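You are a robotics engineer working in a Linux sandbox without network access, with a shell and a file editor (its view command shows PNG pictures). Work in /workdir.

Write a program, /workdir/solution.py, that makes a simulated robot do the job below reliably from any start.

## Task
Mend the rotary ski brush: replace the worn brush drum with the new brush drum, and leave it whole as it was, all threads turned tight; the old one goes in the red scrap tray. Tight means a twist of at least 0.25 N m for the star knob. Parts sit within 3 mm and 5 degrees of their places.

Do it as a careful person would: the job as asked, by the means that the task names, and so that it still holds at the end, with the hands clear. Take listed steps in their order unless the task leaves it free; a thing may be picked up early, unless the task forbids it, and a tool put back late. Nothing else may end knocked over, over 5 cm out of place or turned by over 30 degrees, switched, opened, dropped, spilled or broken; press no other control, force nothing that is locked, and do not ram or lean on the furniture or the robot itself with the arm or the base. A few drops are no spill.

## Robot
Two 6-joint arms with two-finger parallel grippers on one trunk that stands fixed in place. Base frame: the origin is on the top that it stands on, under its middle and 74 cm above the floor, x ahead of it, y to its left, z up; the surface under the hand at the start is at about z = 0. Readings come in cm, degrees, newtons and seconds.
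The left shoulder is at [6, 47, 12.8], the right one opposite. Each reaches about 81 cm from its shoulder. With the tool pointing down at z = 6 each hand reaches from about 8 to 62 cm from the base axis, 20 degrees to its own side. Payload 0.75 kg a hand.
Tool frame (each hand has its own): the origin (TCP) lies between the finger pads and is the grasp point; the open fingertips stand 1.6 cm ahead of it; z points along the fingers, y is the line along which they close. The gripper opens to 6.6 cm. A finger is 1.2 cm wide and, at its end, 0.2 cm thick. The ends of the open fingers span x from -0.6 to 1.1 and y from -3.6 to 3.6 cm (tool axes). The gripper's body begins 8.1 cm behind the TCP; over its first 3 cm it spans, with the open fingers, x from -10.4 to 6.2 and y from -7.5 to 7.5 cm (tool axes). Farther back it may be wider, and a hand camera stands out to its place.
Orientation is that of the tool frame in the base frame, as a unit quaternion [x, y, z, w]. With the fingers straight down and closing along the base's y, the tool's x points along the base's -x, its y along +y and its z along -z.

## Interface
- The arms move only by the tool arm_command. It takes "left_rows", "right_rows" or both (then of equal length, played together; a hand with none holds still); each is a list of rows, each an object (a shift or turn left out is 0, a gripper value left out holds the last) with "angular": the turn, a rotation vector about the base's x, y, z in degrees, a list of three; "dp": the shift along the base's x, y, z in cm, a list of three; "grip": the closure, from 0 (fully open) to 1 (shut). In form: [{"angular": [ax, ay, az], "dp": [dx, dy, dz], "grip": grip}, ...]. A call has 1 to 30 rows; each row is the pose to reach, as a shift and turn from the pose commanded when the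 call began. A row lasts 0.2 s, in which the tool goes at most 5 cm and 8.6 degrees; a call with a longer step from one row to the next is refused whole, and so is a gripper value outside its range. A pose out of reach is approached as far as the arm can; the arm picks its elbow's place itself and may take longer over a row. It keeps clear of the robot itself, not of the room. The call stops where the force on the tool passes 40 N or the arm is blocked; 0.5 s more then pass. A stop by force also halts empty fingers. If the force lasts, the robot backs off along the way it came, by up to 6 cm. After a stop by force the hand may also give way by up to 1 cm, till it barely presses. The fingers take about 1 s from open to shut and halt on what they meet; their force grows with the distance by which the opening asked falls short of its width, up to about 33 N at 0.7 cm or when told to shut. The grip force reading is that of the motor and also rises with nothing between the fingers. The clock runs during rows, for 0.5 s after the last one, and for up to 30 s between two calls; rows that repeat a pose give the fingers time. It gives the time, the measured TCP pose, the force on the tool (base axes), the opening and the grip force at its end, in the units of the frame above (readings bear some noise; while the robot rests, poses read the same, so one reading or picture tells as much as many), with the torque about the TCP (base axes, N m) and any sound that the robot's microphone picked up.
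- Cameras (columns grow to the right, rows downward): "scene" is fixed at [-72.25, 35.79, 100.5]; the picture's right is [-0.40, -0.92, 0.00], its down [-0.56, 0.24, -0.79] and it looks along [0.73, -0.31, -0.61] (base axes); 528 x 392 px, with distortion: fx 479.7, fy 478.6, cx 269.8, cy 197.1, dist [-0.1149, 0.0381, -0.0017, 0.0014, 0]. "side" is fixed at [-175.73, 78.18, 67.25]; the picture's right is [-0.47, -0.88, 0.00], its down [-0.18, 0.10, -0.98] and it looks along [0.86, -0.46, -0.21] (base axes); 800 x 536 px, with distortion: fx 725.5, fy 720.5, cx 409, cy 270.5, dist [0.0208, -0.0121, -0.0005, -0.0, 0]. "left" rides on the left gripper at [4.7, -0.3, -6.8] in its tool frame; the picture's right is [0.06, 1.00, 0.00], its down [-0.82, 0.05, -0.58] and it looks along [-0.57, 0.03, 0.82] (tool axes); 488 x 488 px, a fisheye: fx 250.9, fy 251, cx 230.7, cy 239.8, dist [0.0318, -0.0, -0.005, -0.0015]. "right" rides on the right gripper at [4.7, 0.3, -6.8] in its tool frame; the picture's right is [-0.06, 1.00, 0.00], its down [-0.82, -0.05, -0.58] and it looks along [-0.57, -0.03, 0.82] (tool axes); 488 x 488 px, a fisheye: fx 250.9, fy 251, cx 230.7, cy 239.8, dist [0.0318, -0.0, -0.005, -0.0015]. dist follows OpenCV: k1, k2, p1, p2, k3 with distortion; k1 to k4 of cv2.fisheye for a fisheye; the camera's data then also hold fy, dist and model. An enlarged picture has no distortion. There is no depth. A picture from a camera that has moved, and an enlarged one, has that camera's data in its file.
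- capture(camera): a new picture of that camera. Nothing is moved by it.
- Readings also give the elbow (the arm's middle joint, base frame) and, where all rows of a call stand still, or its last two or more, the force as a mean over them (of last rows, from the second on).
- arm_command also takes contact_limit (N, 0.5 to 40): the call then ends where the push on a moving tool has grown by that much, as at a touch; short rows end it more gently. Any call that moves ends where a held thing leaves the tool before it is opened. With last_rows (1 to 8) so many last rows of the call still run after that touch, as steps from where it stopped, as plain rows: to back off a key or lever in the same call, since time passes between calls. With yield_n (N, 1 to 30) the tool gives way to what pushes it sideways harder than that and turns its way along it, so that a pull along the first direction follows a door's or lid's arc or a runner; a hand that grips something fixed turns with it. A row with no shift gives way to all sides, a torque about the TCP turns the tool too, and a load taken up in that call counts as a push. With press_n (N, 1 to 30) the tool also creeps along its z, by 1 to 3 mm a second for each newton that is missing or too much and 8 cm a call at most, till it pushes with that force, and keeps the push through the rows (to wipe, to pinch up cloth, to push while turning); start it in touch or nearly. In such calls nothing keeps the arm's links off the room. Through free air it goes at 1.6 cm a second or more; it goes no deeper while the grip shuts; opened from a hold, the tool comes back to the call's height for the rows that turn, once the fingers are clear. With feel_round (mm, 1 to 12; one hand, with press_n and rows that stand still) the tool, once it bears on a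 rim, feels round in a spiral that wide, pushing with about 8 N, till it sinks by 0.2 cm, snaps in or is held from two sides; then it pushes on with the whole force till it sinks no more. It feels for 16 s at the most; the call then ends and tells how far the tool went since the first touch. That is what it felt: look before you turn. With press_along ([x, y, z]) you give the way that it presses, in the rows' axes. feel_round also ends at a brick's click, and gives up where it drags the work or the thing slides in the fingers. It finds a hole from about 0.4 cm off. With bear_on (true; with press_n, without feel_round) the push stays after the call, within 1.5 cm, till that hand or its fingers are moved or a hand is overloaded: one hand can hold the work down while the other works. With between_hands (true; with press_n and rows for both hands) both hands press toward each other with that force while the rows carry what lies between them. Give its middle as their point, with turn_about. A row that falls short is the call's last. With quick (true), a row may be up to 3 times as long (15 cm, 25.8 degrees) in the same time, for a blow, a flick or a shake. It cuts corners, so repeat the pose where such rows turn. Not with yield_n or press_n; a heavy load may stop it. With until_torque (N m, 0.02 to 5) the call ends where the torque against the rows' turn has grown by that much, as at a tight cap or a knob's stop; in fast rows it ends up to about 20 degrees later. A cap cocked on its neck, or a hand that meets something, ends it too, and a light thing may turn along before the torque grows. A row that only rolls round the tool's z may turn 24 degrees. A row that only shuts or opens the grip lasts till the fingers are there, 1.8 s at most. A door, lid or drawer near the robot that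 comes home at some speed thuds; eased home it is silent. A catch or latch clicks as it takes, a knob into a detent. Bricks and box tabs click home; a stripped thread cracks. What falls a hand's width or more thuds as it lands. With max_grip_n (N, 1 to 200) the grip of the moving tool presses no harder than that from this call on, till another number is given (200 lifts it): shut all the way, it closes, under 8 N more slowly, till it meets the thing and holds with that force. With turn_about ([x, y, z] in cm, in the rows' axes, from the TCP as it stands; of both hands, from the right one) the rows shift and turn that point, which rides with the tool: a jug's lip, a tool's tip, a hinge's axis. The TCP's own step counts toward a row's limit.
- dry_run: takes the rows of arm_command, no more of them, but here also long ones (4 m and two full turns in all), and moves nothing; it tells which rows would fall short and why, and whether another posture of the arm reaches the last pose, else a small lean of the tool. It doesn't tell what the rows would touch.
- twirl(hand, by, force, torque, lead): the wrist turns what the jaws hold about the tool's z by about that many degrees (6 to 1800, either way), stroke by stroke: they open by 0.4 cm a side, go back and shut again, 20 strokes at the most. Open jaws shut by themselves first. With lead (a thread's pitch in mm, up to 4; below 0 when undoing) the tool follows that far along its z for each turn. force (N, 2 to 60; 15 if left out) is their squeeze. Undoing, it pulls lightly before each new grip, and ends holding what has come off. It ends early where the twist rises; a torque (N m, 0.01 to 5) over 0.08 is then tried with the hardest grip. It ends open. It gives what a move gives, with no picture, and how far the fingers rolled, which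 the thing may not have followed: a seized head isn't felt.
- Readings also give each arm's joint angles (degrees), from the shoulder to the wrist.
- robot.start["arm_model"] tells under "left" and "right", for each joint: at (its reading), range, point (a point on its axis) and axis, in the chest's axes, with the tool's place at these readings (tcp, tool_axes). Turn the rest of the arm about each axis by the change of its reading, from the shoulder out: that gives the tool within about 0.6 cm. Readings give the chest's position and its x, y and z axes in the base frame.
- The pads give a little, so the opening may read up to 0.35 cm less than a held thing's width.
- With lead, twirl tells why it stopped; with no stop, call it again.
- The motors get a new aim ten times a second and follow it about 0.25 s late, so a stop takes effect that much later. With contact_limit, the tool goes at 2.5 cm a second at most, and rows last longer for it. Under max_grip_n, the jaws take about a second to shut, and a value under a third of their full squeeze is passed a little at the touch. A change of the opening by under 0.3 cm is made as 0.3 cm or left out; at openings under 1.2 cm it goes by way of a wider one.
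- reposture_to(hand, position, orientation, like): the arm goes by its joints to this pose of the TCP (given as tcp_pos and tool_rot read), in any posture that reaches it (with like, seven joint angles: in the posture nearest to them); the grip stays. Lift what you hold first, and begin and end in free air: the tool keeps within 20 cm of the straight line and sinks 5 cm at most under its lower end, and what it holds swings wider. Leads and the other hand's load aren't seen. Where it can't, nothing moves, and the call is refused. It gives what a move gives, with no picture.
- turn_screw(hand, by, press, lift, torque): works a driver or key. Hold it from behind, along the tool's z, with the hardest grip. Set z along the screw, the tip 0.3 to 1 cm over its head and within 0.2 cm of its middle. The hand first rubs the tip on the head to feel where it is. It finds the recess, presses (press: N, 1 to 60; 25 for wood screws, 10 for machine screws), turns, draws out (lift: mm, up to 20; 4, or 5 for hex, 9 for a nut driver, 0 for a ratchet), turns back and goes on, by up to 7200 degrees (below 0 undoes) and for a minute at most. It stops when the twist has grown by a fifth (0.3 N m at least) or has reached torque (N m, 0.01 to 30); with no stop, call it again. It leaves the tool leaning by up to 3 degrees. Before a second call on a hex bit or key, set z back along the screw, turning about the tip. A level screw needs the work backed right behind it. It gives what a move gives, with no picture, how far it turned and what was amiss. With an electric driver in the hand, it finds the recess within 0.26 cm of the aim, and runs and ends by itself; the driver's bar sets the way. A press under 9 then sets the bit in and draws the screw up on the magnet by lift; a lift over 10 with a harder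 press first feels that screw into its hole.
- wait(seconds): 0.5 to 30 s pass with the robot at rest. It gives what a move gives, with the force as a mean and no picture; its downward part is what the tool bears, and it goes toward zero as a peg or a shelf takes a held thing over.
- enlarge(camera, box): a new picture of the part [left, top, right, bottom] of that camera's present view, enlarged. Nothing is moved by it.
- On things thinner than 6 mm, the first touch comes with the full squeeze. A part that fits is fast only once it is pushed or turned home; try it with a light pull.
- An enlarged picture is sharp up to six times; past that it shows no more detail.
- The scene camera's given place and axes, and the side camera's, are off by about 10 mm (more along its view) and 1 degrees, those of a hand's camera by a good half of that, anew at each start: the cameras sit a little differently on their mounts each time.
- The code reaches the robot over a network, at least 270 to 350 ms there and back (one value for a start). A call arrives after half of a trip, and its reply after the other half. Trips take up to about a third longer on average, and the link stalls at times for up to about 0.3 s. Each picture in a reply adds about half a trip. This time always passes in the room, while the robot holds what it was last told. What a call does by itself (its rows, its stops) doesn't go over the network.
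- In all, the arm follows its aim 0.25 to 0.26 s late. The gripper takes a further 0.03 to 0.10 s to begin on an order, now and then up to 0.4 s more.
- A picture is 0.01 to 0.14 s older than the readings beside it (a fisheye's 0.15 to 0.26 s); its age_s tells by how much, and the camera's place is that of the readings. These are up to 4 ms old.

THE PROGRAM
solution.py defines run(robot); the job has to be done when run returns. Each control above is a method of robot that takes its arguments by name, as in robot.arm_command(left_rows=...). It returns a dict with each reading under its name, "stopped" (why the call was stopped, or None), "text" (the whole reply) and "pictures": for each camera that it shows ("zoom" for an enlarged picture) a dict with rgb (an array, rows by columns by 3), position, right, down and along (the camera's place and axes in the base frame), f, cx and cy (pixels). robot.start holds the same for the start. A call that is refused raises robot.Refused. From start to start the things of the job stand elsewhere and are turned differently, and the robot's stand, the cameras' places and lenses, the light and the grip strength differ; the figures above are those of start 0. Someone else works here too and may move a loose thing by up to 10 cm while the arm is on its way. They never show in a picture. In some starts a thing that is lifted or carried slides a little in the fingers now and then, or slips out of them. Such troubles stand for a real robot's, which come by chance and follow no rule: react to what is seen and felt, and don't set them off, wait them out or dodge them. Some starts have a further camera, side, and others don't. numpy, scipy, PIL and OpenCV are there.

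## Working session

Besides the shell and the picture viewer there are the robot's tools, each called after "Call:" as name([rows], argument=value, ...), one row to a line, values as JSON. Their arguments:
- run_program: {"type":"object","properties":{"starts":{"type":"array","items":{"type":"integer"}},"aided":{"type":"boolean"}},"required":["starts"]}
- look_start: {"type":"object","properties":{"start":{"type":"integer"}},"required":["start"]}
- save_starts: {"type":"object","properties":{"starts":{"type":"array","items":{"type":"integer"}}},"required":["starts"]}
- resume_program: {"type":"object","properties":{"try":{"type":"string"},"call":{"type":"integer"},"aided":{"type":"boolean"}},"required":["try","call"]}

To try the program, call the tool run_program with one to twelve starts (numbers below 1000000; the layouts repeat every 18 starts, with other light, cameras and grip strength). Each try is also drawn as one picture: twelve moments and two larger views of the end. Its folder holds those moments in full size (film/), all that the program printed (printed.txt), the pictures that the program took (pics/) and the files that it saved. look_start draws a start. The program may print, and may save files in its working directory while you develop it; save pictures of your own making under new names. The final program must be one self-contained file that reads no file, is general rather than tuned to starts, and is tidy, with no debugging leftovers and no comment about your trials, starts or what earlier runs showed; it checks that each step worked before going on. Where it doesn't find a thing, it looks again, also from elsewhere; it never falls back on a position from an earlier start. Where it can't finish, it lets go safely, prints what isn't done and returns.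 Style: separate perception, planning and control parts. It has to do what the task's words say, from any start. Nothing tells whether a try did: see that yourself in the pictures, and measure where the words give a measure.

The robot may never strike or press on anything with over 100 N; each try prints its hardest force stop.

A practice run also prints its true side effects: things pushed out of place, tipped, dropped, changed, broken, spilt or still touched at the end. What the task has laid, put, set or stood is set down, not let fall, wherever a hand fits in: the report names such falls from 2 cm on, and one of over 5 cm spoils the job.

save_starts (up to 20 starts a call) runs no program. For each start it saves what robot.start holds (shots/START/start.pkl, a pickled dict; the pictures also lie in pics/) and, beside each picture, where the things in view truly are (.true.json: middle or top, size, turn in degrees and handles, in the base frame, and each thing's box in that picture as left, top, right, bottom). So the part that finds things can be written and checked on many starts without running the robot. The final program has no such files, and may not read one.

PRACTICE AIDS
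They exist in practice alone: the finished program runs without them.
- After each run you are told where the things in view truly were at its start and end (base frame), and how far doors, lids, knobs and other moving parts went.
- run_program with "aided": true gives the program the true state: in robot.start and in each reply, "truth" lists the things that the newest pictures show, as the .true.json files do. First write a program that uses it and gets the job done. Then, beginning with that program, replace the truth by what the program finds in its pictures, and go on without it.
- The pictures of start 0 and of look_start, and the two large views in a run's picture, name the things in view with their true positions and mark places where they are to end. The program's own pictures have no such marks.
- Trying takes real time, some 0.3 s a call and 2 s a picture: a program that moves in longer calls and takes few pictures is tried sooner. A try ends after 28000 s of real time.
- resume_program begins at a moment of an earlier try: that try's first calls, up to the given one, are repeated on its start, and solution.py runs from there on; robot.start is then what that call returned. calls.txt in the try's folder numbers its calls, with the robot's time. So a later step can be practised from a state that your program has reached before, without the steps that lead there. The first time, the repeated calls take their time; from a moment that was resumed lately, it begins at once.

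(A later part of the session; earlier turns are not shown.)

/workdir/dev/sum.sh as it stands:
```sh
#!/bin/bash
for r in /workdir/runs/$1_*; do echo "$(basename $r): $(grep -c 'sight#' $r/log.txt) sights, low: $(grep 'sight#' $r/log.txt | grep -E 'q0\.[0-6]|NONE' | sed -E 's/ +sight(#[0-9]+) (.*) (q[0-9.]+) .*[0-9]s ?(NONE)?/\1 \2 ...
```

Call:
run_program(starts=[145,146,147,148,149,150,151,152,153,154,155,156], aided=true)

```text
start 145: the program ran to its end; ended at 1125 s after 528 calls; force stops 0; side effects: none; picture: runs/040_start145/film.png
truly, at the start (base frame, cm): new brush drum middle [32.2, -25.2, 3.5], turned 38.0 degrees; clamp disc middle [7.1, -12.7, 10.4], turned -45.0 degrees; dust guard middle [7.9, -11.9, 7.8], turned -45.0 degrees; star knob middle [7.1, -12.7, 13.5], turned -45.0 degrees; worn brush drum middle [7.1, -12.7, 6.3], turned -45.0 degrees; scrap top [19.6, -33.8, 0.4], turned -115.0 degrees; red scrap tray middle [19.6, -33.8, 1.5], turned -115.0 degrees
truly, at the end (base frame, cm): new brush drum middle [7.1, -12.7, 6.3], turned 134.0 degrees; clamp disc middle [7.0, -12.8, 10.4], turned -50.0 degrees; dust guard middle [7.9, -11.9, 7.8], turned -45.0 degrees; star knob middle [7.1, -12.7, 13.5], turned 42.0 degrees; worn brush drum middle [19.7, -34.1, 3.9], turned -76.0 degrees; scrap top [19.6, -33.8, 0.4], turned -115.0 degrees; red scrap tray middle [19.6, -33.8, 1.5], turned -115.0 degrees
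Trouble: the clamp disc slipped out of the fingers
Trouble: the fingers met something over the star knob
done 528 1124.8

start 146: the program ran to its end; ended at 1294 s after 632 calls; force stops 0; side effects: none; picture: runs/040_start146/film.png
truly, at the start (base frame, cm): new brush drum middle [49.7, -30.4, 3.5], turned 180.0 degrees; clamp disc middle [10.6, -16.3, 10.4], turned -45.0 degrees; dust guard middle [11.5, -15.4, 7.8], turned -45.0 degrees; star knob middle [10.6, -16.3, 13.5], turned -45.0 degrees; worn brush drum middle [10.6, -16.3, 6.3], turned -45.0 degrees; scrap top [34.3, -25.2, 0.4], turned 67.0 degrees; red scrap tray middle [34.3, -25.2, 1.5], turned 67.0 degrees; brush stand middle [10.6, -16.3, 6.6], turned -45.0 degrees
truly, at the end (base frame, cm): new brush drum middle [10.6, -16.3, 6.3], turned -45.0 degrees; clamp disc middle [10.5, -16.2, 10.4], turned -51.0 degrees; dust guard middle [11.4, -15.4, 7.8], turned -43.0 degrees; star knob middle [10.6, -16.3, 13.5], turned 113.0 degrees; worn brush drum middle [34.4, -25.4, 3.9], turned -96.0 degrees; scrap top [34.3, -25.2, 0.4], turned 67.0 degrees; red scrap tray middle [34.3, -25.2, 1.5], turned 67.0 degrees; leaflet middle [56.9, -8.5, 13.3], turned -54.0 degrees
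Trouble: the knob's thread did not catch
Trouble: the star knob slipped out of the fingers
Trouble: the fingers missed the star knob
Trouble: the star knob has tipped
done 632 1293.3

start 147: the program ran to its end; ended at 957 s after 476 calls; force stops 0; side effects: none; picture: runs/040_start147/film.png
truly, at the start (base frame, cm): new brush drum middle [16.2, -36.3, 3.5], turned 112.0 degrees; clamp disc middle [3.5, -16.3, 10.4], turned -45.0 degrees; dust guard middle [4.4, -15.4, 7.8], turned -45.0 degrees; star knob middle [3.5, -16.3, 13.5], turned -45.0 degrees; worn brush drum middle [3.5, -16.3, 6.3], turned -45.0 degrees; scrap top [24.4, -24.6, 0.4], turned 66.0 degrees; red scrap tray middle [24.4, -24.6, 1.5], turned 66.0 degrees
truly, at the end (base frame, cm): new brush drum middle [3.5, -16.2, 6.3], turned 75.0 degrees; clamp disc middle [3.5, -16.2, 10.4], turned -55.0 degrees; dust guard middle [4.3, -15.4, 7.8], turned -44.0 degrees; star knob middle [3.5, -16.3, 13.5], turned -20.0 degrees; worn brush drum middle [24.7, -24.8, 3.9], turned -65.0 degrees; scrap top [24.4, -24.6, 0.4], turned 66.0 degrees; red scrap tray middle [24.4, -24.6, 1.5], turned 66.0 degrees; leaflet middle [41.3, -4.0, 13.3], turned -38.0 degrees
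done 476 956.4

start 148: the program ran to its end; ended at 956 s after 493 calls; force stops 0; side effects: none; picture: runs/040_start148/film.png
truly, at the start (base frame, cm): new brush drum middle [17.5, -20.1, 3.5], turned 9.0 degrees; clamp disc middle [3.5, -16.3, 10.4], turned -45.0 degrees; dust guard middle [4.4, -15.4, 7.8], turned -45.0 degrees; star knob middle [3.5, -16.3, 13.5], turned -45.0 degrees; worn brush drum middle [3.5, -16.3, 6.3], turned -45.0 degrees; scrap top [52.3, -27.9, 0.4], turned 60.0 degrees; red scrap tray middle [52.3, -27.9, 1.5], turned 60.0 degrees; leaflet middle [32.8, 7.0, 13.3], turned -36.0 degrees
truly, at the end (base frame, cm): new brush drum middle [3.7, -16.2, 6.3], turned 13.0 degrees; clamp disc middle [3.7, -16.2, 10.4], turned -48.0 degrees; dust guard middle [4.5, -15.5, 7.8], turned -46.0 degrees; star knob middle [3.7, -16.3, 13.5], turned -20.0 degrees; worn brush drum middle [52.4, -27.9, 3.9], turned -132.0 degrees; scrap top [52.3, -27.9, 0.4], turned 60.0 degrees; red scrap tray middle [52.3, -27.9, 1.5], turned 60.0 degrees; leaflet middle [32.8, 7.0, 13.3], turned -36.0 degrees
done 493 955.4

start 149: the program ran to its end; ended at 966 s after 487 calls; force stops 0; side effects: none; picture: runs/040_start149/film.png
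truly, at the start (base frame, cm): new brush drum middle [25.4, -36.1, 3.5], turned 178.0 degrees; clamp disc middle [10.6, -16.3, 10.4], turned -45.0 degrees; dust guard middle [11.5, -15.4, 7.8], turned -45.0 degrees; star knob middle [10.6, -16.3, 13.5], turned -45.0 degrees; worn brush drum middle [10.6, -16.3, 6.3], turned -45.0 degrees; scrap top [32.5, -18.4, 0.4], turned 20.0 degrees; red scrap tray middle [32.5, -18.4, 1.5], turned 20.0 degrees; brush stand middle [10.6, -16.3, 6.6], turned -45.0 degrees; leaflet middle [55.0, -3.4, 13.3], turned -40.0 degrees
truly, at the end (base frame, cm): new brush drum middle [10.6, -16.3, 6.3], turned -105.0 degrees; clamp disc middle [10.6, -16.4, 10.4], turned -5.0 degrees; dust guard middle [11.4, -15.5, 7.8], turned -45.0 degrees; star knob middle [10.6, -16.3, 13.5], turned -64.0 degrees; worn brush drum middle [32.4, -18.5, 3.9], turned -77.0 degrees; scrap top [32.5, -18.4, 0.4], turned 20.0 degrees; red scrap tray middle [32.5, -18.4, 1.5], turned 20.0 degrees
Trouble: the clamp disc slipped out of the fingers
done 487 965.5

start 150: the program ran to its end; ended at 978 s after 477 calls; force stops 0; side effects: none; picture: runs/040_start150/film.png
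truly, at the start (base frame, cm): new brush drum middle [55.6, -25.6, 3.5], turned 0.0 degrees; clamp disc middle [10.6, -16.3, 10.4], turned -45.0 degrees; dust guard middle [11.5, -15.4, 7.8], turned -45.0 degrees; star knob middle [10.6, -16.3, 13.5], turned -45.0 degrees; worn brush drum middle [10.6, -16.3, 6.3], turned -45.0 degrees; scrap top [39.5, -21.8, 0.4], turned -160.0 degrees; red scrap tray middle [39.5, -21.8, 1.5], turned -160.0 degrees
truly, at the end (base frame, cm): new brush drum middle [10.6, -16.2, 6.3], turned 75.0 degrees; clamp disc middle [10.6, -16.2, 10.4], turned -47.0 degrees; dust guard middle [11.4, -15.3, 7.8], turned -44.0 degrees; star knob middle [10.6, -16.3, 13.5], turned -13.0 degrees; worn brush drum middle [39.4, -21.4, 3.9], turned -95.0 degrees; scrap top [39.5, -21.8, 0.4], turned -160.0 degrees; red scrap tray middle [39.5, -21.8, 1.5], turned -160.0 degrees
done 477 978.3

start 151: the program ran to its end; ended at 1001 s after 487 calls; force stops 0; side effects: none; picture: runs/040_start151/film.png
truly, at the start (base frame, cm): new brush drum middle [15.4, -35.8, 3.5], turned 41.0 degrees; clamp disc middle [10.6, -16.3, 10.4], turned -45.0 degrees; dust guard middle [11.5, -15.4, 7.8], turned -45.0 degrees; star knob middle [10.6, -16.3, 13.5], turned -45.0 degrees; worn brush drum middle [10.6, -16.3, 6.3], turned -45.0 degrees; scrap top [33.3, -10.6, 0.4], turned -18.0 degrees; brush stand middle [10.6, -16.3, 6.6], turned -45.0 degrees; red scrap tray middle [33.3, -10.6, 1.5], turned -18.0 degrees
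truly, at the end (base frame, cm): new brush drum middle [10.6, -16.2, 6.3], turned 15.0 degrees; clamp disc middle [10.5, -16.2, 10.4], turned -46.0 degrees; dust guard middle [11.4, -15.4, 7.8], turned -44.0 degrees; star knob middle [10.6, -16.3, 13.5], turned -68.0 degrees; worn brush drum middle [33.6, -10.7, 3.9], turned -125.0 degrees; scrap top [33.3, -10.6, 0.4], turned -18.0 degrees; red scrap tray middle [33.3, -10.6, 1.5], turned -18.0 degrees
done 487 1000.7

start 152: the program ran to its end; ended at 1079 s after 553 calls; force stops 0; side effects: none; picture: runs/040_start152/film.png
truly, at the start (base frame, cm): new brush drum middle [15.8, -29.5, 3.5], turned -105.0 degrees; clamp disc middle [10.6, -16.3, 10.4], turned -45.0 degrees; dust guard middle [11.5, -15.4, 7.8], turned -45.0 degrees; star knob middle [10.6, -16.3, 13.5], turned -45.0 degrees; worn brush drum middle [10.6, -16.3, 6.3], turned -45.0 degrees; scrap top [37.4, -26.5, 0.4], turned -165.0 degrees; red scrap tray middle [37.4, -26.5, 1.5], turned -165.0 degrees; brush stand middle [10.6, -16.3, 6.6], turned -45.0 degrees
truly, at the end (base frame, cm): new brush drum middle [10.6, -16.3, 6.3], turned -105.0 degrees; clamp disc middle [10.6, -16.3, 10.4], turned -58.0 degrees; dust guard middle [11.5, -15.5, 7.8], turned -45.0 degrees; star knob middle [10.6, -16.3, 13.5], turned -65.0 degrees; worn brush drum middle [37.5, -26.8, 3.9], turned -75.0 degrees; scrap top [37.4, -26.5, 0.4], turned -165.0 degrees; red scrap tray middle [37.4, -26.5, 1.5], turned -165.0 degrees; leaflet middle [52.2, -4.5, 13.3], turned -40.0 degrees
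Trouble: the clamp disc slipped out of the fingers
Trouble: the worn drum slipped out of the fingers
Trouble: the new drum slipped out of the fingers
done 553 1078.8

start 153: the program ran to its end; ended at 919 s after 477 calls; force stops 0; side effects: none; picture: runs/040_start153/film.png
truly, at the start (base frame, cm): new brush drum middle [46.7, -31.5, 3.5], turned 107.0 degrees; clamp disc middle [10.6, -16.3, 10.4], turned -45.0 degrees; dust guard middle [11.5, -15.4, 7.8], turned -45.0 degrees; star knob middle [10.6, -16.3, 13.5], turned -45.0 degrees; worn brush drum middle [10.6, -16.3, 6.3], turned -45.0 degrees; scrap top [33.0, -19.4, 0.4], turned 17.0 degrees; red scrap tray middle [33.0, -19.4, 1.5], turned 17.0 degrees; brush stand middle [10.6, -16.3, 6.6], turned -45.0 degrees
truly, at the end (base frame, cm): new brush drum middle [10.6, -16.2, 6.3], turned -165.0 degrees; clamp disc middle [10.6, -16.2, 10.4], turned -35.0 degrees; dust guard middle [11.5, -15.4, 7.8], turned -45.0 degrees; star knob middle [10.6, -16.3, 13.5], turned -67.0 degrees; worn brush drum middle [33.1, -19.3, 3.9], turned -115.0 degrees; scrap top [33.0, -19.4, 0.4], turned 17.0 degrees; red scrap tray middle [33.0, -19.4, 1.5], turned 17.0 degrees
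done 477 918.8

start 154: the program ran to its end; ended at 1054 s after 536 calls; force stops 0; side effects: none; picture: runs/040_start154/film.png
truly, at the start (base frame, cm): new brush drum middle [54.5, -29.6, 3.5], turned 87.0 degrees; clamp disc middle [10.6, -16.3, 10.4], turned -45.0 degrees; dust guard middle [11.5, -15.4, 7.8], turned -45.0 degrees; star knob middle [10.6, -16.3, 13.5], turned -45.0 degrees; worn brush drum middle [10.6, -16.3, 6.3], turned -45.0 degrees; scrap top [29.5, -37.0, 0.4], turned -179.0 degrees; red scrap tray middle [29.5, -37.0, 1.5], turned -179.0 degrees
truly, at the end (base frame, cm): new brush drum middle [10.6, -16.3, 6.3], turned -165.0 degrees; clamp disc middle [10.6, -16.3, 10.4], turned -46.0 degrees; dust guard middle [11.5, -15.3, 7.8], turned -45.0 degrees; star knob middle [10.6, -16.3, 13.5], turned -14.0 degrees; worn brush drum middle [29.6, -37.2, 3.9], turned -105.0 degrees; scrap top [29.5, -37.0, 0.4], turned -179.0 degrees; red scrap tray middle [29.5, -37.0, 1.5], turned -179.0 degrees; leaflet middle [58.3, -7.8, 13.3], turned -48.0 degrees
Trouble: the new drum does not go onto the shaft
done 536 1054.1

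start 155: the program ran to its end; ended at 1383 s after 652 calls; force stops 0; side effects: none; picture: runs/040_start155/film.png
truly, at the start (base frame, cm): new brush drum middle [40.0, -30.8, 3.5], turned 134.0 degrees; clamp disc middle [3.5, -16.3, 10.4], turned -45.0 degrees; dust guard middle [4.4, -15.4, 7.8], turned -45.0 degrees; star knob middle [3.5, -16.3, 13.5], turned -45.0 degrees; worn brush drum middle [3.5, -16.3, 6.3], turned -45.0 degrees; scrap top [21.9, -27.8, 0.4], turned 92.0 degrees; red scrap tray middle [21.9, -27.8, 1.5], turned 92.0 degrees; leaflet middle [50.4, -10.2, 13.3], turned -43.0 degrees
truly, at the end (base frame, cm): new brush drum middle [3.6, -16.2, 6.3], turned -167.0 degrees; clamp disc middle [3.5, -16.3, 10.4], turned -58.0 degrees; dust guard middle [4.4, -15.4, 7.8], turned -45.0 degrees; star knob middle [3.6, -16.3, 13.5], turned -72.0 degrees; worn brush drum middle [22.2, -27.4, 3.9], turned 11.0 degrees; scrap top [21.9, -27.8, 0.4], turned 92.0 degrees; red scrap tray middle [21.9, -27.8, 1.5], turned 92.0 degrees; leaflet middle [50.4, -10.2, 13.3], turned -43.0 degrees
Trouble: the worn drum slipped out of the fingers
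Trouble: the star knob slipped out of the fingers
done 652 1383.1

start 156: the program ran to its end; ended at 980 s after 497 calls; force stops 0; side effects: none; picture: runs/040_start156/film.png
truly, at the start (base frame, cm): new brush drum middle [28.7, -13.3, 3.5], turned 94.0 degrees; clamp disc middle [10.6, -16.3, 10.4], turned -45.0 degrees; dust guard middle [11.5, -15.4, 7.8], turned -45.0 degrees; star knob middle [10.6, -16.3, 13.5], turned -45.0 degrees; worn brush drum middle [10.6, -16.3, 6.3], turned -45.0 degrees; scrap top [33.2, -28.0, 0.4], turned -155.0 degrees; red scrap tray middle [33.2, -28.0, 1.5], turned -155.0 degrees; brush stand middle [10.6, -16.3, 6.6], turned -45.0 degrees
truly, at the end (base frame, cm): new brush drum middle [10.6, -16.2, 6.3], turned 135.0 degrees; clamp disc middle [10.6, -16.2, 10.4], turned -50.0 degrees; dust guard middle [11.4, -15.3, 7.8], turned -45.0 degrees; star knob middle [10.6, -16.3, 13.5], turned -64.0 degrees; worn brush drum middle [33.0, -27.9, 3.9], turned -52.0 degrees; scrap top [33.2, -28.0, 0.4], turned -155.0 degrees; red scrap tray middle [33.2, -28.0, 1.5], turned -155.0 degrees
Trouble: the worn drum slipped out of the fingers
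done 497 980.1
```

```bash
cd /workdir; dev/sum.sh 040 190 8
```

```text
040_start145: 82 sights, low: #42 clamp disc q0.28NONE;#43 clamp disc q0.19NONE;#59 star knob q0.12NONE;#61 Kside q0.33NONE;#62 Ktip q0.87NONE;#63 Kinv q0.72NONE; done 528 1124.8
   >> 283 ['stopped in row 10 (right hand): the held thing left the tool; the commanded pose is now the measured one']
!!!! MISHAP 284 603.6 the clamp disc slipped out of the fingers p[ 45.04 -28.4   23.57] az-55 err[25.87 -5.38  3.57] w0.0 F[4.3, 1.3, 2.6] Tz0.02
   ** MOVED 367 arm_command star knob [37.2, -37.8, 1.2] -> [38.7, -37.5, 1.2] yaw -130.0 -130.0 tilt 1
   ** MOVED 368 enlarge star knob [38.7, -37.5, 1.2] -> [45.1, -36.0, 1.2] yaw -130.0 -136.0 tilt 0
   ** MOVED 369 dry_run star knob [45.1, -36.0, 1.2] -> [45.7, -35.9, 1.2] yaw -136.0 -136.0 tilt 0
!!!! MISHAP 380 781.4 the fingers met something over the star knob p[ 45.65 -35.75   2.6 ] az-76 err[0.03 0.15 0.2 ] w5.78 F[-4.0, 0.6, 2.6] Tz0.02
040_start146: 110 sights, low: #4 brush q0.65;#25 clamp disc q0.69;#31 worn drum q0.66;#64 star knob q0.15NONE;#65 star knob q0.19NONE;#66 star knob q0.27NONE;#68 Ktip q0.30NONE;#69 Kinv q0.26NONE;#77 Kside q0.11NONE;#78 star knob q0.19NONE;#79 Kside q0.42NONE;#80 Ktip q0.20NONE;#81 Kinv q0.19NONE;#82 star knob q0.20NONE;#83 Kside q0.49NONE;#84 Ktip q0.24NONE;#85 Kinv q0.19NONE;#86 star knob q0.36NONE;#87 Kside q0.50NONE;#89 Kinv q0.36NONE;#94 star knob q0.67; done 632 1293.3
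!!!! MISHAP 368 701.0 the knob's thread did not catch p[ 10.2  -16.54  15.55] az-30 err[-0.11 -0.11 -0.08] w3.54 F[-2.6, -2.1, -2.3] Tz-0.05 | star knob [10.4, -16.3, 15.1] y-150.0 t3 f13.8
   >> 401 ['stopped in row 5 (right hand): the held thing left the tool; the commanded pose is now the measured one']
!!!! MISHAP 402 762.1 the star knob slipped out of the fingers p[ 35.08 -32.55  10.72] az-54 err[  9.63 -10.63  -9.28] w0.0 F[0.6, 0.8, -0.2] Tz-0.03
   ** MOVED 426 arm_command star knob [41.3, -33.5, 1.8] -> [46.4, -35.8, 1.6] yaw 51.0 48.0 tilt 51
   ** MOVED 431 arm_command star knob [46.4, -35.8, 1.6] -> [45.8, -37.3, 1.6] yaw 48.0 65.0 tilt 46
!!!! MISHAP 431 823.9 the fingers missed the star knob p[ 41.69 -34.44   1.85] az-39 err[-0.19  0.1  -0.37] w0.0 F[6.4, 0.6, -2.1] Tz-0.05
!!!! MISHAP 455 895.1 the star knob has tipped p[ 46.65 -41.8   21.66] az-80 err[-0.01  0.03 -0.34] w6.6 F[9.7, -0.5, 2.4] Tz-0.16
040_start147: 66 sights, low: #2 brush q0.64;#4 brush q0.42NONE; done 476 956.4
040_start148: 69 sights, low: #0 brush q0.25NONE;#3 brush q0.67;#5 brush q0.68; done 493 955.4
040_start149: 70 sights, low: #27 clamp disc q0.21NONE;#28 clamp disc q0.21NONE; done 487 965.5
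   >> 187 ['stopped in row 7 (right hand): the held thing left the tool; the commanded pose is now the measured one']
!!!! MISHAP 188 442.6 the clamp disc slipped out of the fingers p[ 31.15 -18.5   19.32] az-38 err[-16.07  12.04  14.79] w0.0 F[2.0, 0.1, 0.9] Tz0.02
040_start150: 66 sights, low:  done 477 978.3
040_start151: 70 sights, low: #45 dust guard q0.04NONE;#47 Gback q0.17NONE;#48 Gface q0.20NONE; done 487 1000.7
   ** MOVED 194 arm_command dust guard [38.3, -38.8, 4.6] -> [29.1, -42.2, 4.6] yaw -104.0 -104.0 tilt 0
040_start152: 84 sights, low: #47 new drum q0.10NONE;#48 new drum q0.09NONE;#50 Nside q0.11NONE;#51 Nprop q0.21NONE; done 553 1078.8
   >> 182 ['stopped in row 2 (right hand): the held thing left the tool; the commanded pose is now the measured one']
!!!! MISHAP 183 434.3 the clamp disc slipped out of the fingers p[ 10.97 -16.48  16.91] az-10 err[ 0.08 -0.04 -0.06] w0.0 F[-0.8, -0.3, 0.3] Tz-0.03
   >> 230 ['stopped in row 5 (right hand): the held thing left the tool; the commanded pose is now the measured one']
!!!! MISHAP 231 507.8 the worn drum slipped out of the fingers p[ 10.32 -16.16  18.52] az-1 err[ 0.02  0.19 -2.41] w0.0 F[0.3, 1.2, 0.7] Tz-0.04
   >> 284 ['stopped in row 5 (right hand): the held thing left the tool; the commanded pose is now the measured one']
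!!!! MISHAP 285 576.3 the new drum slipped out of the fingers p[ 21.57 -26.84  16.26] az-37 err[-1.01 -0.21 -4.24] w0.0 F[-0.9, -0.2, -0.2] Tz-0.01
040_start153: 66 sights, low: #4 brush q0.66;#27 clamp disc q0.68; done 477 918.8
040_start154: 72 sights, low: #52 clamp disc q0.65;#66 star knob q0.68; done 536 1054.1
   >> 257 ['the right tool went since the first touch: [0.17, 0.14, -0.03]']
   >> 259 ['the right tool went since the first touch: [-0.4, -0.16, -0.07]']
   >> 262 ['the right tool went since the first touch: [0.12, 0.09, 0.0]']
!!!! MISHAP 262 577.0 the new drum does not go onto the shaft p[  9.32 -15.91  14.21] az4 err[-0.06  0.12  0.  ] w5.25 F[-6.6, -8.9, 8.7] Tz-0.17 | new drum [10.5, -16.2, 12.5] y-137.0 t2 f8
040_start155: 121 sights, low: #30 worn drum q0.21NONE;#31 worn drum q0.20NONE;#32 worn drum q0.20NONE;#33 Wside q0.36NONE;#34 Wprop q0.36NONE;#35 worn drum q0.08NONE;#36 Wside q0.15NONE;#37 Wprop q0.18NONE;#38 worn drum q0.16NONE;#39 Wside q0.37NONE;#40 Wprop q0.38NONE;#41 worn drum q0.32NONE;#42 Wside q0.26NONE;#43 Wprop q0.38NONE;#44 worn drum q0.09NONE;#45 Wside q0.44NONE;#46 Wprop q0.31NONE;#47 worn drum q0.14NONE;#48 Wside q0.15NONE;#49 Wprop q0.17NONE;#50 worn drum q0.19NONE;#51 Wside q0.40NONE;#52 Wprop q0.17NONE;#53 worn drum q0.33NONE;#55 Wprop q0.90NONE;#58 worn drum q0.23NONE;#59 worn drum q0.74NONE;#61 Wside q0.28NONE;#62 Wprop q0.25NONE;#88 star knob q0.17NONE;#89 star knob q0.13NONE;#90 star knob q0.15NONE;#91 Kside q0.20NONE;#92 Ktip q0.27NONE;#93 Kinv q0.16NONE;#94 star knob q0.80NONE;#95 Kside q0.22NONE;#96 Ktip q0.82NONE;#102 Kside q0.64NONE;#105 star knob q0.45NONE;#106 star knob q0.69; done 652 1383.1
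   >> 209 ['heard: thud', 'stopped in row 8 (right hand): the held thing left the tool; the commanded pose is now the measured one']
!!!! MISHAP 210 479.8 the worn drum slipped out of the fingers p[ 21.38 -27.58  22.74] az-44 err[-3.34 16.22  2.24] w0.0 F[1.8, -0.2, 1.0] Tz0.05
   >> 445 ['stopped in row 8 (right hand): the held thing left the tool; the commanded pose is now the measured one']
!!!! MISHAP 446 905.7 the star knob slipped out of the fingers p[ 26.47 -24.83  15.42] az-37 err[ 7.66 -2.81 -4.58] w0.0 F[0.2, 0.7, -0.1] Tz0.0
040_start156: 71 sights, low: #4 brush q0.64; done 497 980.1
   >> 210 ['stopped in row 5 (right hand): the held thing left the tool; the commanded pose is now the measured one']
!!!! MISHAP 211 474.9 the worn drum slipped out of the fingers p[ 11.   -16.81  19.06] az-20 err[ 0.03 -0.1  -1.87] w0.0 F[0.7, -0.7, 0.4] Tz0.07
   >> 312 ['the right tool went since the first touch: [0.17, -0.11, -3.38]', 'stopped in row 3 (right hand): it sank and bears again, or is held from two sides; the commanded pose is now th
```

```bash
cd /workdir; awk '/step 8 at/{f=1} f' runs/040_start146/log.txt | sed -n 1,75p | cut -c1-215
```

```text
==== step 8 at call 340
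[340 657.3] screw_on 
[340 657.3] fit dust guard
 [340 657.3] inspect stand
    [342 661.4] follow  7  p[ 10.43 -16.49  18.55] az0 err[ 0.   -0.02  0.05] w6.57 F[-3.1, -3.8, -1.2] Tz-0.12 
   sight#52 stand q0.89 [ 10.41 -16.47   0.1 ] y-45.3 t0.0 d [-0.02  0.01  0.02] | stand [10.6, -16.3, 6.6] y-45.0 t0 f0.0 0.2s 
   sight#53 dust guard q0.92 [ 10.4  -16.52   3.25] y-43.0 t0.0 d [-0.01 -0.06  0.05] | dust guard [11.4, -15.4, 7.8] y-43.0 t0 f3.2 0.8s 
 [344 661.4] approach star knob
    [346 668.2] follow  7  p[ 37.23 -45.84   6.2 ] az-84 err[0.11 0.04 0.07] w6.57 F[0.9, 0.5, 3.5] Tz-0.01 
   sight#54 star knob q0.82 [ 37.1  -45.9   -0.14] y-84.8 t0.0 d [-0.01 -0.03 -0.07] | star knob [37.6, -45.5, 1.2] y156.0 t0 f0.0 1.7s 
 [347 668.2] grasp star knob  
    [348 672.0] follow  6 1  p[ 37.13 -45.89   4.32] az-85 err[0.03 0.01 0.16] w5.78 F[1.7, 0.6, 2.5] Tz0.01 
    [349 673.0] follow   p[ 37.09 -45.85   3.17] az-85 err[-0.01  0.06  0.11] w5.78 F[1.5, 0.0, 2.3] Tz0.01 
    [350 674.1] follow   p[ 37.1  -45.82   2.33] az-85 err[0.   0.08 0.06] w5.78 F[1.7, -0.5, 3.6] Tz0.02 
    [351 675.2] follow   p[ 37.13 -45.87   1.63] az-85 err[0.03 0.03 0.07] w5.78 F[1.2, -0.7, 2.6] Tz0.0 
    [351 675.2] lower  False p[ 37.13 -45.87   1.63] az-85 err[0.03 0.03 0.07] w5.78 F[1.2, -0.7, 2.6] Tz0.0 
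    [352 676.7] grip 0  p[ 37.09 -45.83   1.58] az-85 err[-0.01  0.07  0.02] w3.54 F[0.3, 1.0, 3.5] Tz0.07 
    [353 677.8] follow   1  p[ 37.17 -45.97   2.91] az-85 err[ 0.07 -0.07 -0.15] w3.54 F[0.4, -0.4, -4.0] Tz-0.03 | star knob [37.7, -45.7, 2.4] y156.0 t0 f1.3 
 [353 677.8] start_thread 
 [353 677.8] check_stand 
    [355 681.9] follow    p[ 22.62 -26.75  20.1 ] az-40 err[-0.05 -0.    0.1 ] w3.54 F[0.5, -1.1, -3.8] Tz0.01 | star knob [22.9, -26.5, 19.5] y-160.0 t3 f18.2 
   sight#55 dust guard q0.77 [ 10.41 -16.56   3.28] y-43.1 t0.0 d [-0.   -0.1   0.08] | dust guard [11.4, -15.4, 7.8] y-43.0 t0 f3.2 0.2s 
    [357 686.0] follow    p[ 10.28 -16.59  16.82] az20 err[-0.07 -0.1  -0.1 ] w3.54 F[0.4, 1.6, 2.4] Tz-0.08 | star knob [10.5, -16.4, 16.2] y-100.0 t4 f14.9 
 [357 686.0] measure_hold 
   sight#56 star knob q0.80 [ 10.35 -16.51  14.8 ] y20.1 t0.2 d [ 0.03  0.03 -0.22] | star knob [10.5, -16.4, 16.2] y-100.0 t4 f14.9 2.3s 
    [359 689.9] follow   1  p[ 10.2  -16.71  16.28] az20 err[-0.12 -0.19 -0.16] w3.54 F[1.0, -0.1, 3.1] Tz-0.04 | star knob [10.4, -16.5, 15.7] y-100.0 t4 f14.4 
    [360 690.9] follow   1  p[ 10.27 -16.61  15.57] az20 err[-0.05 -0.09 -0.07] w3.54 F[0.8, 0.8, 1.6] Tz-0.08 | star knob [10.5, -16.4, 15.0] y-100.0 t4 f13.7 
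    [361 692.0] follow   p[ 10.28 -16.57  15.36] az20 err[-0.03 -0.05 -0.01] w3.54 F[-0.3, -0.3, 1.8] Tz-0.04 | star knob [10.5, -16.4, 14.8] y-100.0 t4 f13.4 
    [362 693.1] follow   p[ 10.22 -16.66  14.99] az20 err[-0.1  -0.13 -0.12] w3.54 F[0.0, 0.2, 5.6] Tz-0.03 | star knob [10.4, -16.4, 14.4] y-100.0 t4 f13.1 
    [363 694.2] follow   p[ 10.22 -16.66  14.99] az20 err[-0.1  -0.13  0.15] w3.54 F[-1.3, -5.0, 4.7] Tz0.03 | star knob [10.4, -16.4, 14.4] y-99.0 t4 f13.1 
    [364 695.4] follow   p[ 10.15 -16.66  14.92] az20 err[-0.17 -0.13  0.34] w3.55 F[1.8, 1.3, 11.3] Tz0.02 | star knob [10.4, -16.4, 14.4] y-100.0 t1 f13.2 
    [364 695.4] lower  True p[ 10.15 -16.66  14.92] az20 err[-0.17 -0.13  0.34] w3.55 F[1.8, 1.3, 11.3] Tz0.02 | star knob [10.4, -16.4, 14.4] y-100.0 t1 f13.2 
    [365 697.7] follow   p[  9.97 -16.41  14.84] az-29 err[-0.34  0.02  0.22] w3.54 F[2.3, 5.6, 1.8] Tz0.14 | star knob [10.2, -16.2, 14.3] y-149.0 t2 f13.1 
    [366 698.8] follow   0  p[ 10.15 -16.55  14.98] az-30 err[-0.16 -0.12 -0.15] w3.54 F[-0.6, 0.6, -5.1] Tz0.01 | star knob [10.4, -16.4, 14.5] y-150.0 t3 f13.2 
    [367 699.9] follow   0  p[ 10.11 -16.6   15.28] az-30 err[-0.2  -0.17 -0.11] w3.54 F[-0.9, -1.3, -5.3] Tz-0.03 | star knob [10.4, -16.4, 14.8] y-150.0 t3 f13.5 
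    [368 701.0] follow   0  p[ 10.2  -16.54  15.55] az-30 err[-0.11 -0.11 -0.08] w3.54 F[-2.6, -2.1, -2.3] Tz-0.05 | star knob [10.4, -16.3, 15.1] y-150.0 t3 f13.8 
    [368 701.0] rises  True p[ 10.2  -16.54  15.55] az-30 err[-0.11 -0.11 -0.08] w3.54 F[-2.6, -2.1, -2.3] Tz-0.05 | star knob [10.4, -16.3, 15.1] y-150.0 t3 f13.8 
!!!! MISHAP 368 701.0 the knob's thread did not catch p[ 10.2  -16.54  15.55] az-30 err[-0.11 -0.11 -0.08] w3.54 F[-2.6, -2.1, -2.3] Tz-0.05 | star knob [10.4, -16.3, 15.1] y-150.0 t3 f13.8
[368 701.0] recover 
    [369 702.1] follow   1  p[ 10.14 -16.65  16.96] az-30 err[-0.17 -0.22 -0.26] w3.54 F[-0.4, 0.6, -3.8] Tz-0.02 | star knob [10.4, -16.4, 16.5] y-149.0 t3 f15.2 
 [370 702.1] set_down 
    [371 715.6] follow    p[ 37.07 -41.84   4.96] az-77 err[0.11 0.06 0.02] w3.54 F[0.9, 0.4, 1.3] Tz0.06 | star knob [37.5, -41.5, 4.5] y163.0 t3 f3.3 
 [371 715.6] measure_hold 
   sight#57 star knob q0.73 [ 37.03 -41.81   2.97] y-77.6 t0.1 d [-0.08  0.11  0.04] | star knob [37.6, -41.5, 4.5] y163.0 t3 f3.2 2.3s 
    [373 719.5] follow   1  p[ 37.16 -41.92   3.29] az-77 err[ 0.13  0.1  -0.02] w3.54 F[1.5, -0.1, 1.5] Tz0.03 | star knob [37.7, -41.6, 2.9] y163.0 t3 f1.6 
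    [374 720.6] follow   p[ 37.18 -41.96   2.88] az-77 err[ 0.15  0.05 -0.03] w3.54 F[1.1, 0.1, 2.2] Tz-0.04 | star knob [37.7, -41.7, 2.5] y163.0 t3 f1.2 
    [375 721.6] follow   p[ 37.16 -42.02   2.43] az-77 err[ 0.13 -0.   -0.07] w3.54 F[1.9, -0.7, 3.2] Tz0.01 | star knob [37.7, -41.7, 2.0] y163.0 t3 f0.7 
    [376 722.8] follow   p[ 37.19 -42.     2.08] az-77 err[ 0.16  0.01 -0.03] w3.54 F[0.8, 0.6, 1.9] Tz0.01 | star knob [37.7, -41.7, 1.7] y163.0 t3 f0.4 
    [377 723.8] follow   p[ 37.17 -41.94   1.82] az-77 err[0.14 0.07 0.11] w3.54 F[1.2, -0.1, 2.3] Tz-0.01 | star knob [37.7, -41.6, 1.4] y163.0 t3 f0.1 
    [378 724.9] follow   p[ 37.17 -41.94   1.64] az-77 err[0.14 0.07 0.34] w3.54 F[-0.8, -1.1, 7.1] Tz0.03 | star knob [37.7, -41.7, 1.2] y163.0 t3 f-0.1 
    [378 724.9] lower  True p[ 37.17 -41.94   1.64] az-77 err[0.14 0.07 0.34] w3.54 F[-0.8, -1.1, 7.1] Tz0.03 | star knob [37.7, -41.7, 1.2] y163.0 t3 f-0.1 
 [378 724.9] let_go 
    [379 726.1] follow   0  p[ 37.13 -41.98   1.66] az-77 err[0.1  0.03 0.02] w3.54 F[4.1, -0.3, -2.8] Tz-0.04 | star knob [37.6, -41.7, 1.2] y163.0 t3 f-0.1 
    [380 727.8] follow  5 1  p[ 37.08 -41.95   6.01] az-77 err[ 0.05  0.07 -0.13] w4.63 F[-0.4, 0.8, -4.9] Tz-0.04 
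   sight#58 star knob q0.80 [ 37.1  -42.08  -0.1 ] y-77.6 t0.0 d [-0.05 -0.16  0.16] | star knob [37.6, -41.7, 1.2] y163.0 t0 f0.0 1.5s 
    [382 732.2] follow  6 1  p[ 36.99 -41.99  19.04] az-77 err[-0.09 -0.04  0.04] w6.13 F[0.4, -0.1, -3.8] Tz0.02 
    [383 733.5] grip 7  p[ 36.97 -41.97  19.17] az-77 err[-0.11 -0.02  0.17] w6.6 F[0.3, 0.2, -2.7] Tz0.02 
 [383 733.5] inspect stand
    [385 738.1] follow  7  p[ 10.65 -16.44  18.71] az0 err[0.24 0.03 0.21] w6.6 F[-1.8, -3.0, -0.3] Tz-0.1 
   sight#59 stand q0.92 [ 10.44 -16.46   0.1 ] y-45.3 t0.0 d [ 0.03  0.   -0.  ] | stand [10.6, -16.3, 6.6] y-45.0 t0 f0.0 0.2s 
[386 738.1] screw_on 
[386 738.1] fit dust guard
 [386 738.1] inspect stand
    [388 740.8] follow  7  p[ 10.47 -16.53  18.51] az0 err[ 0.03 -0.07  0.01] w6.6 F[2.4, 2.0, 2.0] Tz0.06 
   sight#60 stand q0.90 [ 10.41 -16.45   0.1 ] y-45.3 t0.0 d [-0.03  0.02 -0.  ] | stand [10.6, -16.3, 6.6] y-45.0 t0 f0.0 0.2s 
   sight#61 dust guard q0.93 [ 10.39 -16.51   3.24] y-43.0 t0.0 d [-0.02 -0.06  0.04] | dust guard [11.4, -15.4, 7.8] y-43.0 t0 f3.2 0.8s 
 [390 740.8] approach star knob
    [392 747.4] follow  7  p[ 37.2  -41.88   6.35] az-77 err[0.1  0.19 0.25] w6.6 F[1.2, -0.3, 3.0] Tz0.0 
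   sight#62 star knob q0.77 [ 37.11 -42.07  -0.09] y-77.7 t0.0 d [0.01 0.01 0.01] | star knob [37.6, -41.7, 1.2] y163.0 t0 f0.0 1.4s 
 [393 747.4] grasp star knob  
    [394 750.9] follow  6 1  p[ 37.06 -41.95   4.29] az-78 err[-0.05  0.12  0.08] w5.7 F[0.9, 0.1, 2.6] Tz0.0 
    [395 751.9] follow   p[ 37.12 -41.93   3.15] az-78 err[0.01 0.14 0.04] w5.7 F[1.9, 0.8, 2.1] Tz0.0 
    [396 753.0] follow   p[ 37.13 -41.98   2.29] az-78 err[ 0.02  0.08 -0.02] w5.7 F[1.2, 0.2, 3.1] Tz0.02 
    [397 754.1] follow   p[ 37.05 -42.05   1.66] az-78 err[-0.06  0.01  0.05] w5.7 F[2.1, 0.5, 1.4] Tz0.07 
    [397 754.1] lower  False p[ 37.05 -42.05   1.66] az-78 err[-0.06  0.01  0.05] w5.7 F[2.1, 0.5, 1.4] Tz0.07 
```

```bash
cd /workdir; awk '/step 5 at/{f=1} /step 6 at/{f=0} f' runs/040_start154/log.txt | cut -c1-215 | sed -n 1,70p
```

```text
==== step 5 at call 232
[232 486.7] fit new drum
 [232 486.7] approach new drum
    [234 493.6] follow  7  p[ 53.59 -28.53   9.98] az-132 err[-0.02  0.06 -0.08] w6.6 F[0.8, -0.3, 2.7] Tz0.04 
   sight#35 new drum q1.00 [ 53.55 -28.63  -0.1 ] y28.6 t0.0 d [-0.06 -0.04 -0.16] | new drum [54.5, -29.6, 3.5] y87.0 t0 f0.0 1.1s 
 [235 493.6] grasp new drum  
    [236 496.4] follow  7 1  p[ 53.58 -28.56   8.09] az-131 err[0.03 0.07 0.09] w6.6 F[0.9, 0.3, 3.2] Tz0.04 
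    [237 497.4] follow   p[ 53.53 -28.63   6.93] az-131 err[-0.02  0.    0.04] w6.6 F[1.5, 0.6, 3.6] Tz0.04 
    [238 498.4] follow   p[ 53.63 -28.65   6.06] az-132 err[ 0.08 -0.02 -0.04] w6.6 F[0.2, -0.3, 2.1] Tz0.01 
    [239 499.4] follow   p[ 53.54 -28.56   5.37] az-132 err[-0.01  0.07 -0.03] w6.6 F[1.4, 0.2, 3.6] Tz0.04 
    [239 499.4] lower  False p[ 53.54 -28.56   5.37] az-132 err[-0.01  0.07 -0.03] w6.6 F[1.4, 0.2, 3.6] Tz0.04 
    [240 501.3] grip 0  p[ 53.51 -28.59   5.32] az-132 err[-0.04  0.04 -0.08] w5.21 F[-0.7, -0.3, 2.7] Tz-0.04 
    [241 502.4] follow   1  p[ 53.43 -28.54   6.27] az-131 err[-0.12  0.09 -0.62] w5.21 F[-0.3, 0.3, -5.8] Tz-0.01 | new drum [54.3, -29.6, 4.4] y88.0 t1 f0.9 
 [241 502.4] put_on 
 [242 502.4] check_stand 
    [244 508.6] follow    p[ 21.81 -26.58  20.59] az-40 err[ 0.1  -0.27  0.09] w5.21 F[5.2, 2.0, -0.4] Tz-0.1 | new drum [22.8, -27.0, 18.7] y179.0 t1 f15.2 
   sight#36 stand q0.94 [  9.35 -15.97  -0.05] y-44.0 t0.0 d [-0.11  0.06 -0.04] | stand [10.6, -16.3, 6.6] y-45.0 t0 f0.0 0.2s 
    [246 511.5] follow    p[  9.29 -15.93  20.48] az-24 err[-0.14  0.15 -0.14] w5.21 F[1.1, 0.4, 0.7] Tz-0.02 | new drum [10.5, -16.2, 18.6] y-165.0 t1 f15.1 
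 [246 511.5] measure_hold 
   sight#37 new drum q0.82 [  9.4  -15.94  14.93] y170.1 t0.5 d [ 0.02 -0.04 -0.06] | new drum [10.5, -16.2, 18.5] y-165.0 t1 f15.0 1.3s 
    [248 514.9] follow   1  p[  9.47 -15.95  19.95] az1 err[ 0.09  0.08 -0.04] w5.21 F[-2.8, -5.2, -3.5] Tz-0.1 | new drum [10.6, -16.2, 18.1] y-140.0 t0 f14.6 
    [249 515.9] follow   1  p[  9.39 -15.96  19.25] az2 err[0.01 0.07 0.07] w5.21 F[1.1, 1.1, 2.0] Tz-0.04 | new drum [10.6, -16.2, 17.4] y-139.0 t0 f13.9 
    [250 516.9] follow   p[  9.37 -15.99  18.8 ] az2 err[-0.01  0.04  0.02] w5.21 F[1.5, 3.5, 1.0] Tz-0.03 | new drum [10.6, -16.2, 16.9] y-139.0 t0 f13.4 
    [251 517.9] follow   p[  9.31 -16.09  18.36] az2 err[-0.08 -0.06 -0.02] w5.21 F[1.1, 1.5, 1.0] Tz-0.03 | new drum [10.5, -16.3, 16.5] y-139.0 t0 f13.0 
    [252 519.0] follow   p[  9.31 -16.1   17.95] az2 err[-0.08 -0.07 -0.03] w5.21 F[-0.5, 1.5, 1.5] Tz-0.03 | new drum [10.5, -16.3, 16.1] y-139.0 t1 f12.6 
    [253 520.0] follow   p[  9.3  -16.11  16.9 ] az2 err[-0.09 -0.08 -0.09] w5.21 F[-0.5, 0.4, 1.9] Tz-0.08 | new drum [10.5, -16.3, 15.0] y-139.0 t1 f11.5 
    [254 521.0] follow   p[  9.41 -16.02  15.96] az2 err[ 0.02  0.01 -0.04] w5.21 F[-0.1, 0.7, 1.5] Tz-0.05 | new drum [10.6, -16.3, 14.1] y-139.0 t1 f10.6 
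    [255 522.0] follow   p[  9.35 -16.09  15.  ] az2 err[-0.04 -0.06 -0.02] w5.21 F[0.3, 1.0, 2.2] Tz0.0 | new drum [10.6, -16.3, 13.1] y-139.0 t1 f9.6 
    [256 523.0] follow   p[  9.38 -16.05  14.33] az2 err[-0.   -0.02  0.31] w5.21 F[2.0, 0.6, 8.5] Tz0.04 | new drum [10.6, -16.3, 12.5] y-139.0 t0 f9.0 
    [256 523.0] lower  True p[  9.38 -16.05  14.33] az2 err[-0.   -0.02  0.31] w5.21 F[2.0, 0.6, 8.5] Tz0.04 | new drum [10.6, -16.3, 12.5] y-139.0 t0 f9.0 
   >> 257 ['the right tool went since the first touch: [0.17, 0.14, -0.03]']
    [257 540.0] feel_for_hole   p[  9.55 -15.93  14.29] az1 err[0.16 0.1  0.  ] w5.25 F[-6.7, -11.4, 7.1] Tz-0.18 | new drum [10.7, -16.2, 12.5] y-140.0 t2 f8.9 
    [258 541.0] follow   p[  9.63 -15.99  14.31] az2 err[0.25 0.04 0.29] w5.25 F[0.2, -1.6, 5.6] Tz-0.02 | new drum [10.8, -16.2, 12.5] y-139.0 t2 f8.8 
    [258 541.0] lower  True p[  9.63 -15.99  14.31] az2 err[0.25 0.04 0.29] w5.25 F[0.2, -1.6, 5.6] Tz-0.02 | new drum [10.8, -16.2, 12.5] y-139.0 t2 f8.8 
   >> 259 ['the right tool went since the first touch: [-0.4, -0.16, -0.07]']
    [259 558.0] feel_for_hole   p[  9.2  -16.14  14.24] az-0 err[-0.18 -0.11  0.  ] w5.25 F[5.7, -0.7, 7.3] Tz-0.01 | new drum [10.5, -16.3, 12.5] y-142.0 t3 f8.8 
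    [260 559.0] follow   p[  9.27 -15.95  14.27] az2 err[-0.11  0.08  0.25] w5.25 F[-0.4, -5.7, 0.2] Tz-0.14 | new drum [10.5, -16.2, 12.5] y-139.0 t2 f8.8 
    [261 560.0] follow   p[  9.2  -15.98  14.24] az2 err[-0.18  0.05  1.21] w5.25 F[6.0, -3.3, 22.0] Tz0.06 | new drum [10.4, -16.2, 12.5] y-140.0 t3 f8.8 
    [261 560.0] lower  True p[  9.2  -15.98  14.24] az2 err[-0.18  0.05  1.21] w5.25 F[6.0, -3.3, 22.0] Tz0.06 | new drum [10.4, -16.2, 12.5] y-140.0 t3 f8.8 
   >> 262 ['the right tool went since the first touch: [0.12, 0.09, 0.0]']
    [262 577.0] feel_for_hole   p[  9.32 -15.91  14.21] az4 err[-0.06  0.12  0.  ] w5.25 F[-6.6, -8.9, 8.7] Tz-0.17 | new drum [10.5, -16.2, 12.5] y-137.0 t2 f8.9 
!!!! MISHAP 262 577.0 the new drum does not go onto the shaft p[  9.32 -15.91  14.21] az4 err[-0.06  0.12  0.  ] w5.25 F[-6.6, -8.9, 8.7] Tz-0.17 | new drum [10.5, -16.2, 12.5] y-137.0 t2 f8.9
[262 577.0] recover 
    [263 578.5] follow   1  p[ 10.07 -15.56  20.44] az1 err[ 0.69  0.47 -0.24] w5.25 F[-0.1, -0.1, -5.0] Tz0.0 | new drum [11.2, -15.8, 18.7] y-140.0 t1 f15.1 
 [264 578.5] set_down 
    [265 594.1] follow    p[ 43.13 -27.73   8.76] az-60 err[0.16 0.2  0.28] w5.25 F[0.9, 0.1, 2.6] Tz0.0 | new drum [44.0, -28.6, 7.0] y159.0 t3 f3.4 
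 [265 594.1] measure_hold 
   sight#38 new drum q0.86 [ 43.12 -27.57   3.3 ] y164.6 t2.6 d [-0.06  0.29  0.08] | new drum [44.1, -28.5, 7.0] y159.0 t3 f3.4 1.4s 
    [267 597.1] follow   1  p[ 42.73 -27.61   6.93] az-58 err[-0.19  0.34  0.14] w5.25 F[0.4, 0.2, 2.5] Tz-0.04 | new drum [43.7, -28.5, 5.2] y160.0 t2 f1.6 
    [268 598.1] follow   p[ 42.76 -27.8    6.37] az-59 err[-0.15  0.15 -0.03] w5.25 F[0.1, 0.5, 1.5] Tz-0.05 | new drum [43.7, -28.7, 4.7] y160.0 t3 f1.0 
    [269 599.1] follow   p[ 42.88 -27.79   6.02] az-59 err[-0.04  0.16  0.02] w5.25 F[-0.5, 0.2, 1.6] Tz0.02 | new drum [43.8, -28.7, 4.3] y160.0 t2 f0.7 
    [270 600.1] follow   p[ 42.96 -27.79   5.62] az-59 err[0.05 0.16 0.03] w5.25 F[1.1, 0.5, 2.5] Tz0.0 | new drum [43.9, -28.7, 3.9] y160.0 t2 f0.3 
    [271 601.1] follow   p[ 42.98 -27.81   5.27] az-59 err[0.06 0.14 0.08] w5.25 F[1.8, -0.3, 2.0] Tz0.02 | new drum [43.9, -28.7, 3.6] y160.0 t2 f0.0 
    [272 602.1] follow   p[ 43.01 -27.8    5.25] az-59 err[0.09 0.15 0.45] w5.25 F[-6.0, -2.0, 6.7] Tz-0.07 | new drum [43.9, -28.6, 3.6] y160.0 t2 f-0.1 
    [272 602.1] lower  True p[ 43.01 -27.8    5.25] az-59 err[0.09 0.15 0.45] w5.25 F[-6.0, -2.0, 6.7] Tz-0.07 | new drum [43.9, -28.6, 3.6] y160.0 t2 f-0.1 
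 [272 602.1] let_go 
    [273 603.1] follow   0  p[ 42.91 -27.83   5.28] az-59 err[-0.01  0.12  0.03] w5.25 F[-5.3, -0.7, 2.0] Tz-0.04 | new drum [43.8, -28.7, 3.6] y160.0 t2 f-0.1 
    [274 604.8] follow  6 1  p[ 43.18 -27.86   9.3 ] az-59 err[ 0.27  0.08 -0.45] w6.34 F[0.1, -0.5, -4.0] Tz-0.03 
   sight#39 new drum q0.99 [ 42.85 -27.97  -0.13] y160.0 t0.0 d [-0.24 -0.14  0.01] | new drum [43.8, -28.7, 3.5] y159.0 t0 f0.0 1.0s 
    [276 608.0] follow  7 1  p[ 43.41 -27.87  18.62] az-59 err[ 0.23 -0.01 -0.38] w6.6 F[1.2, -0.2, -3.5] Tz0.05 
    [277 609.0] grip 7  p[ 43.4  -27.87  18.66] az-59 err[ 0.22 -0.01 -0.34] w6.6 F[0.5, 0.2, -4.1] Tz0.01 
 [277 609.0] inspect stand
    [279 613.3] follow  7  p[  9.86 -16.34  18.91] az0 err[ 0.41 -0.3   0.41] w6.6 F[4.0, 5.3, 1.3] Tz-0.05 
   sight#40 stand q0.99 [  9.45 -16.     0.02] y-44.0 t0.0 d [-0.01  0.03  0.03] | stand [10.6, -16.2, 6.6] y-45.0 t0 f0.0 0.2s 
[280 613.3] fit new drum
 [280 613.3] approach new drum
    [282 619.2] follow  7  p[ 42.51 -27.48  10.03] az-60 err[-0.35  0.49  0.16] w6.6 F[1.0, 0.0, 2.3] Tz0.02 
   sight#41 new drum q1.00 [ 42.85 -27.96  -0.15] y160.4 t0.0 d [-0.    0.01 -0.01] | new drum [43.8, -28.7, 3.5] y159.0 t0 f0.0 1.1s 
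 [283 619.2] grasp new drum  
    [284 622.0] follow  7 1  p[ 42.57 -27.5    8.  ] az-59 err[-0.28  0.47  0.04] w6.6 F[0.9, 1.4, 3.3] Tz0.02 
```

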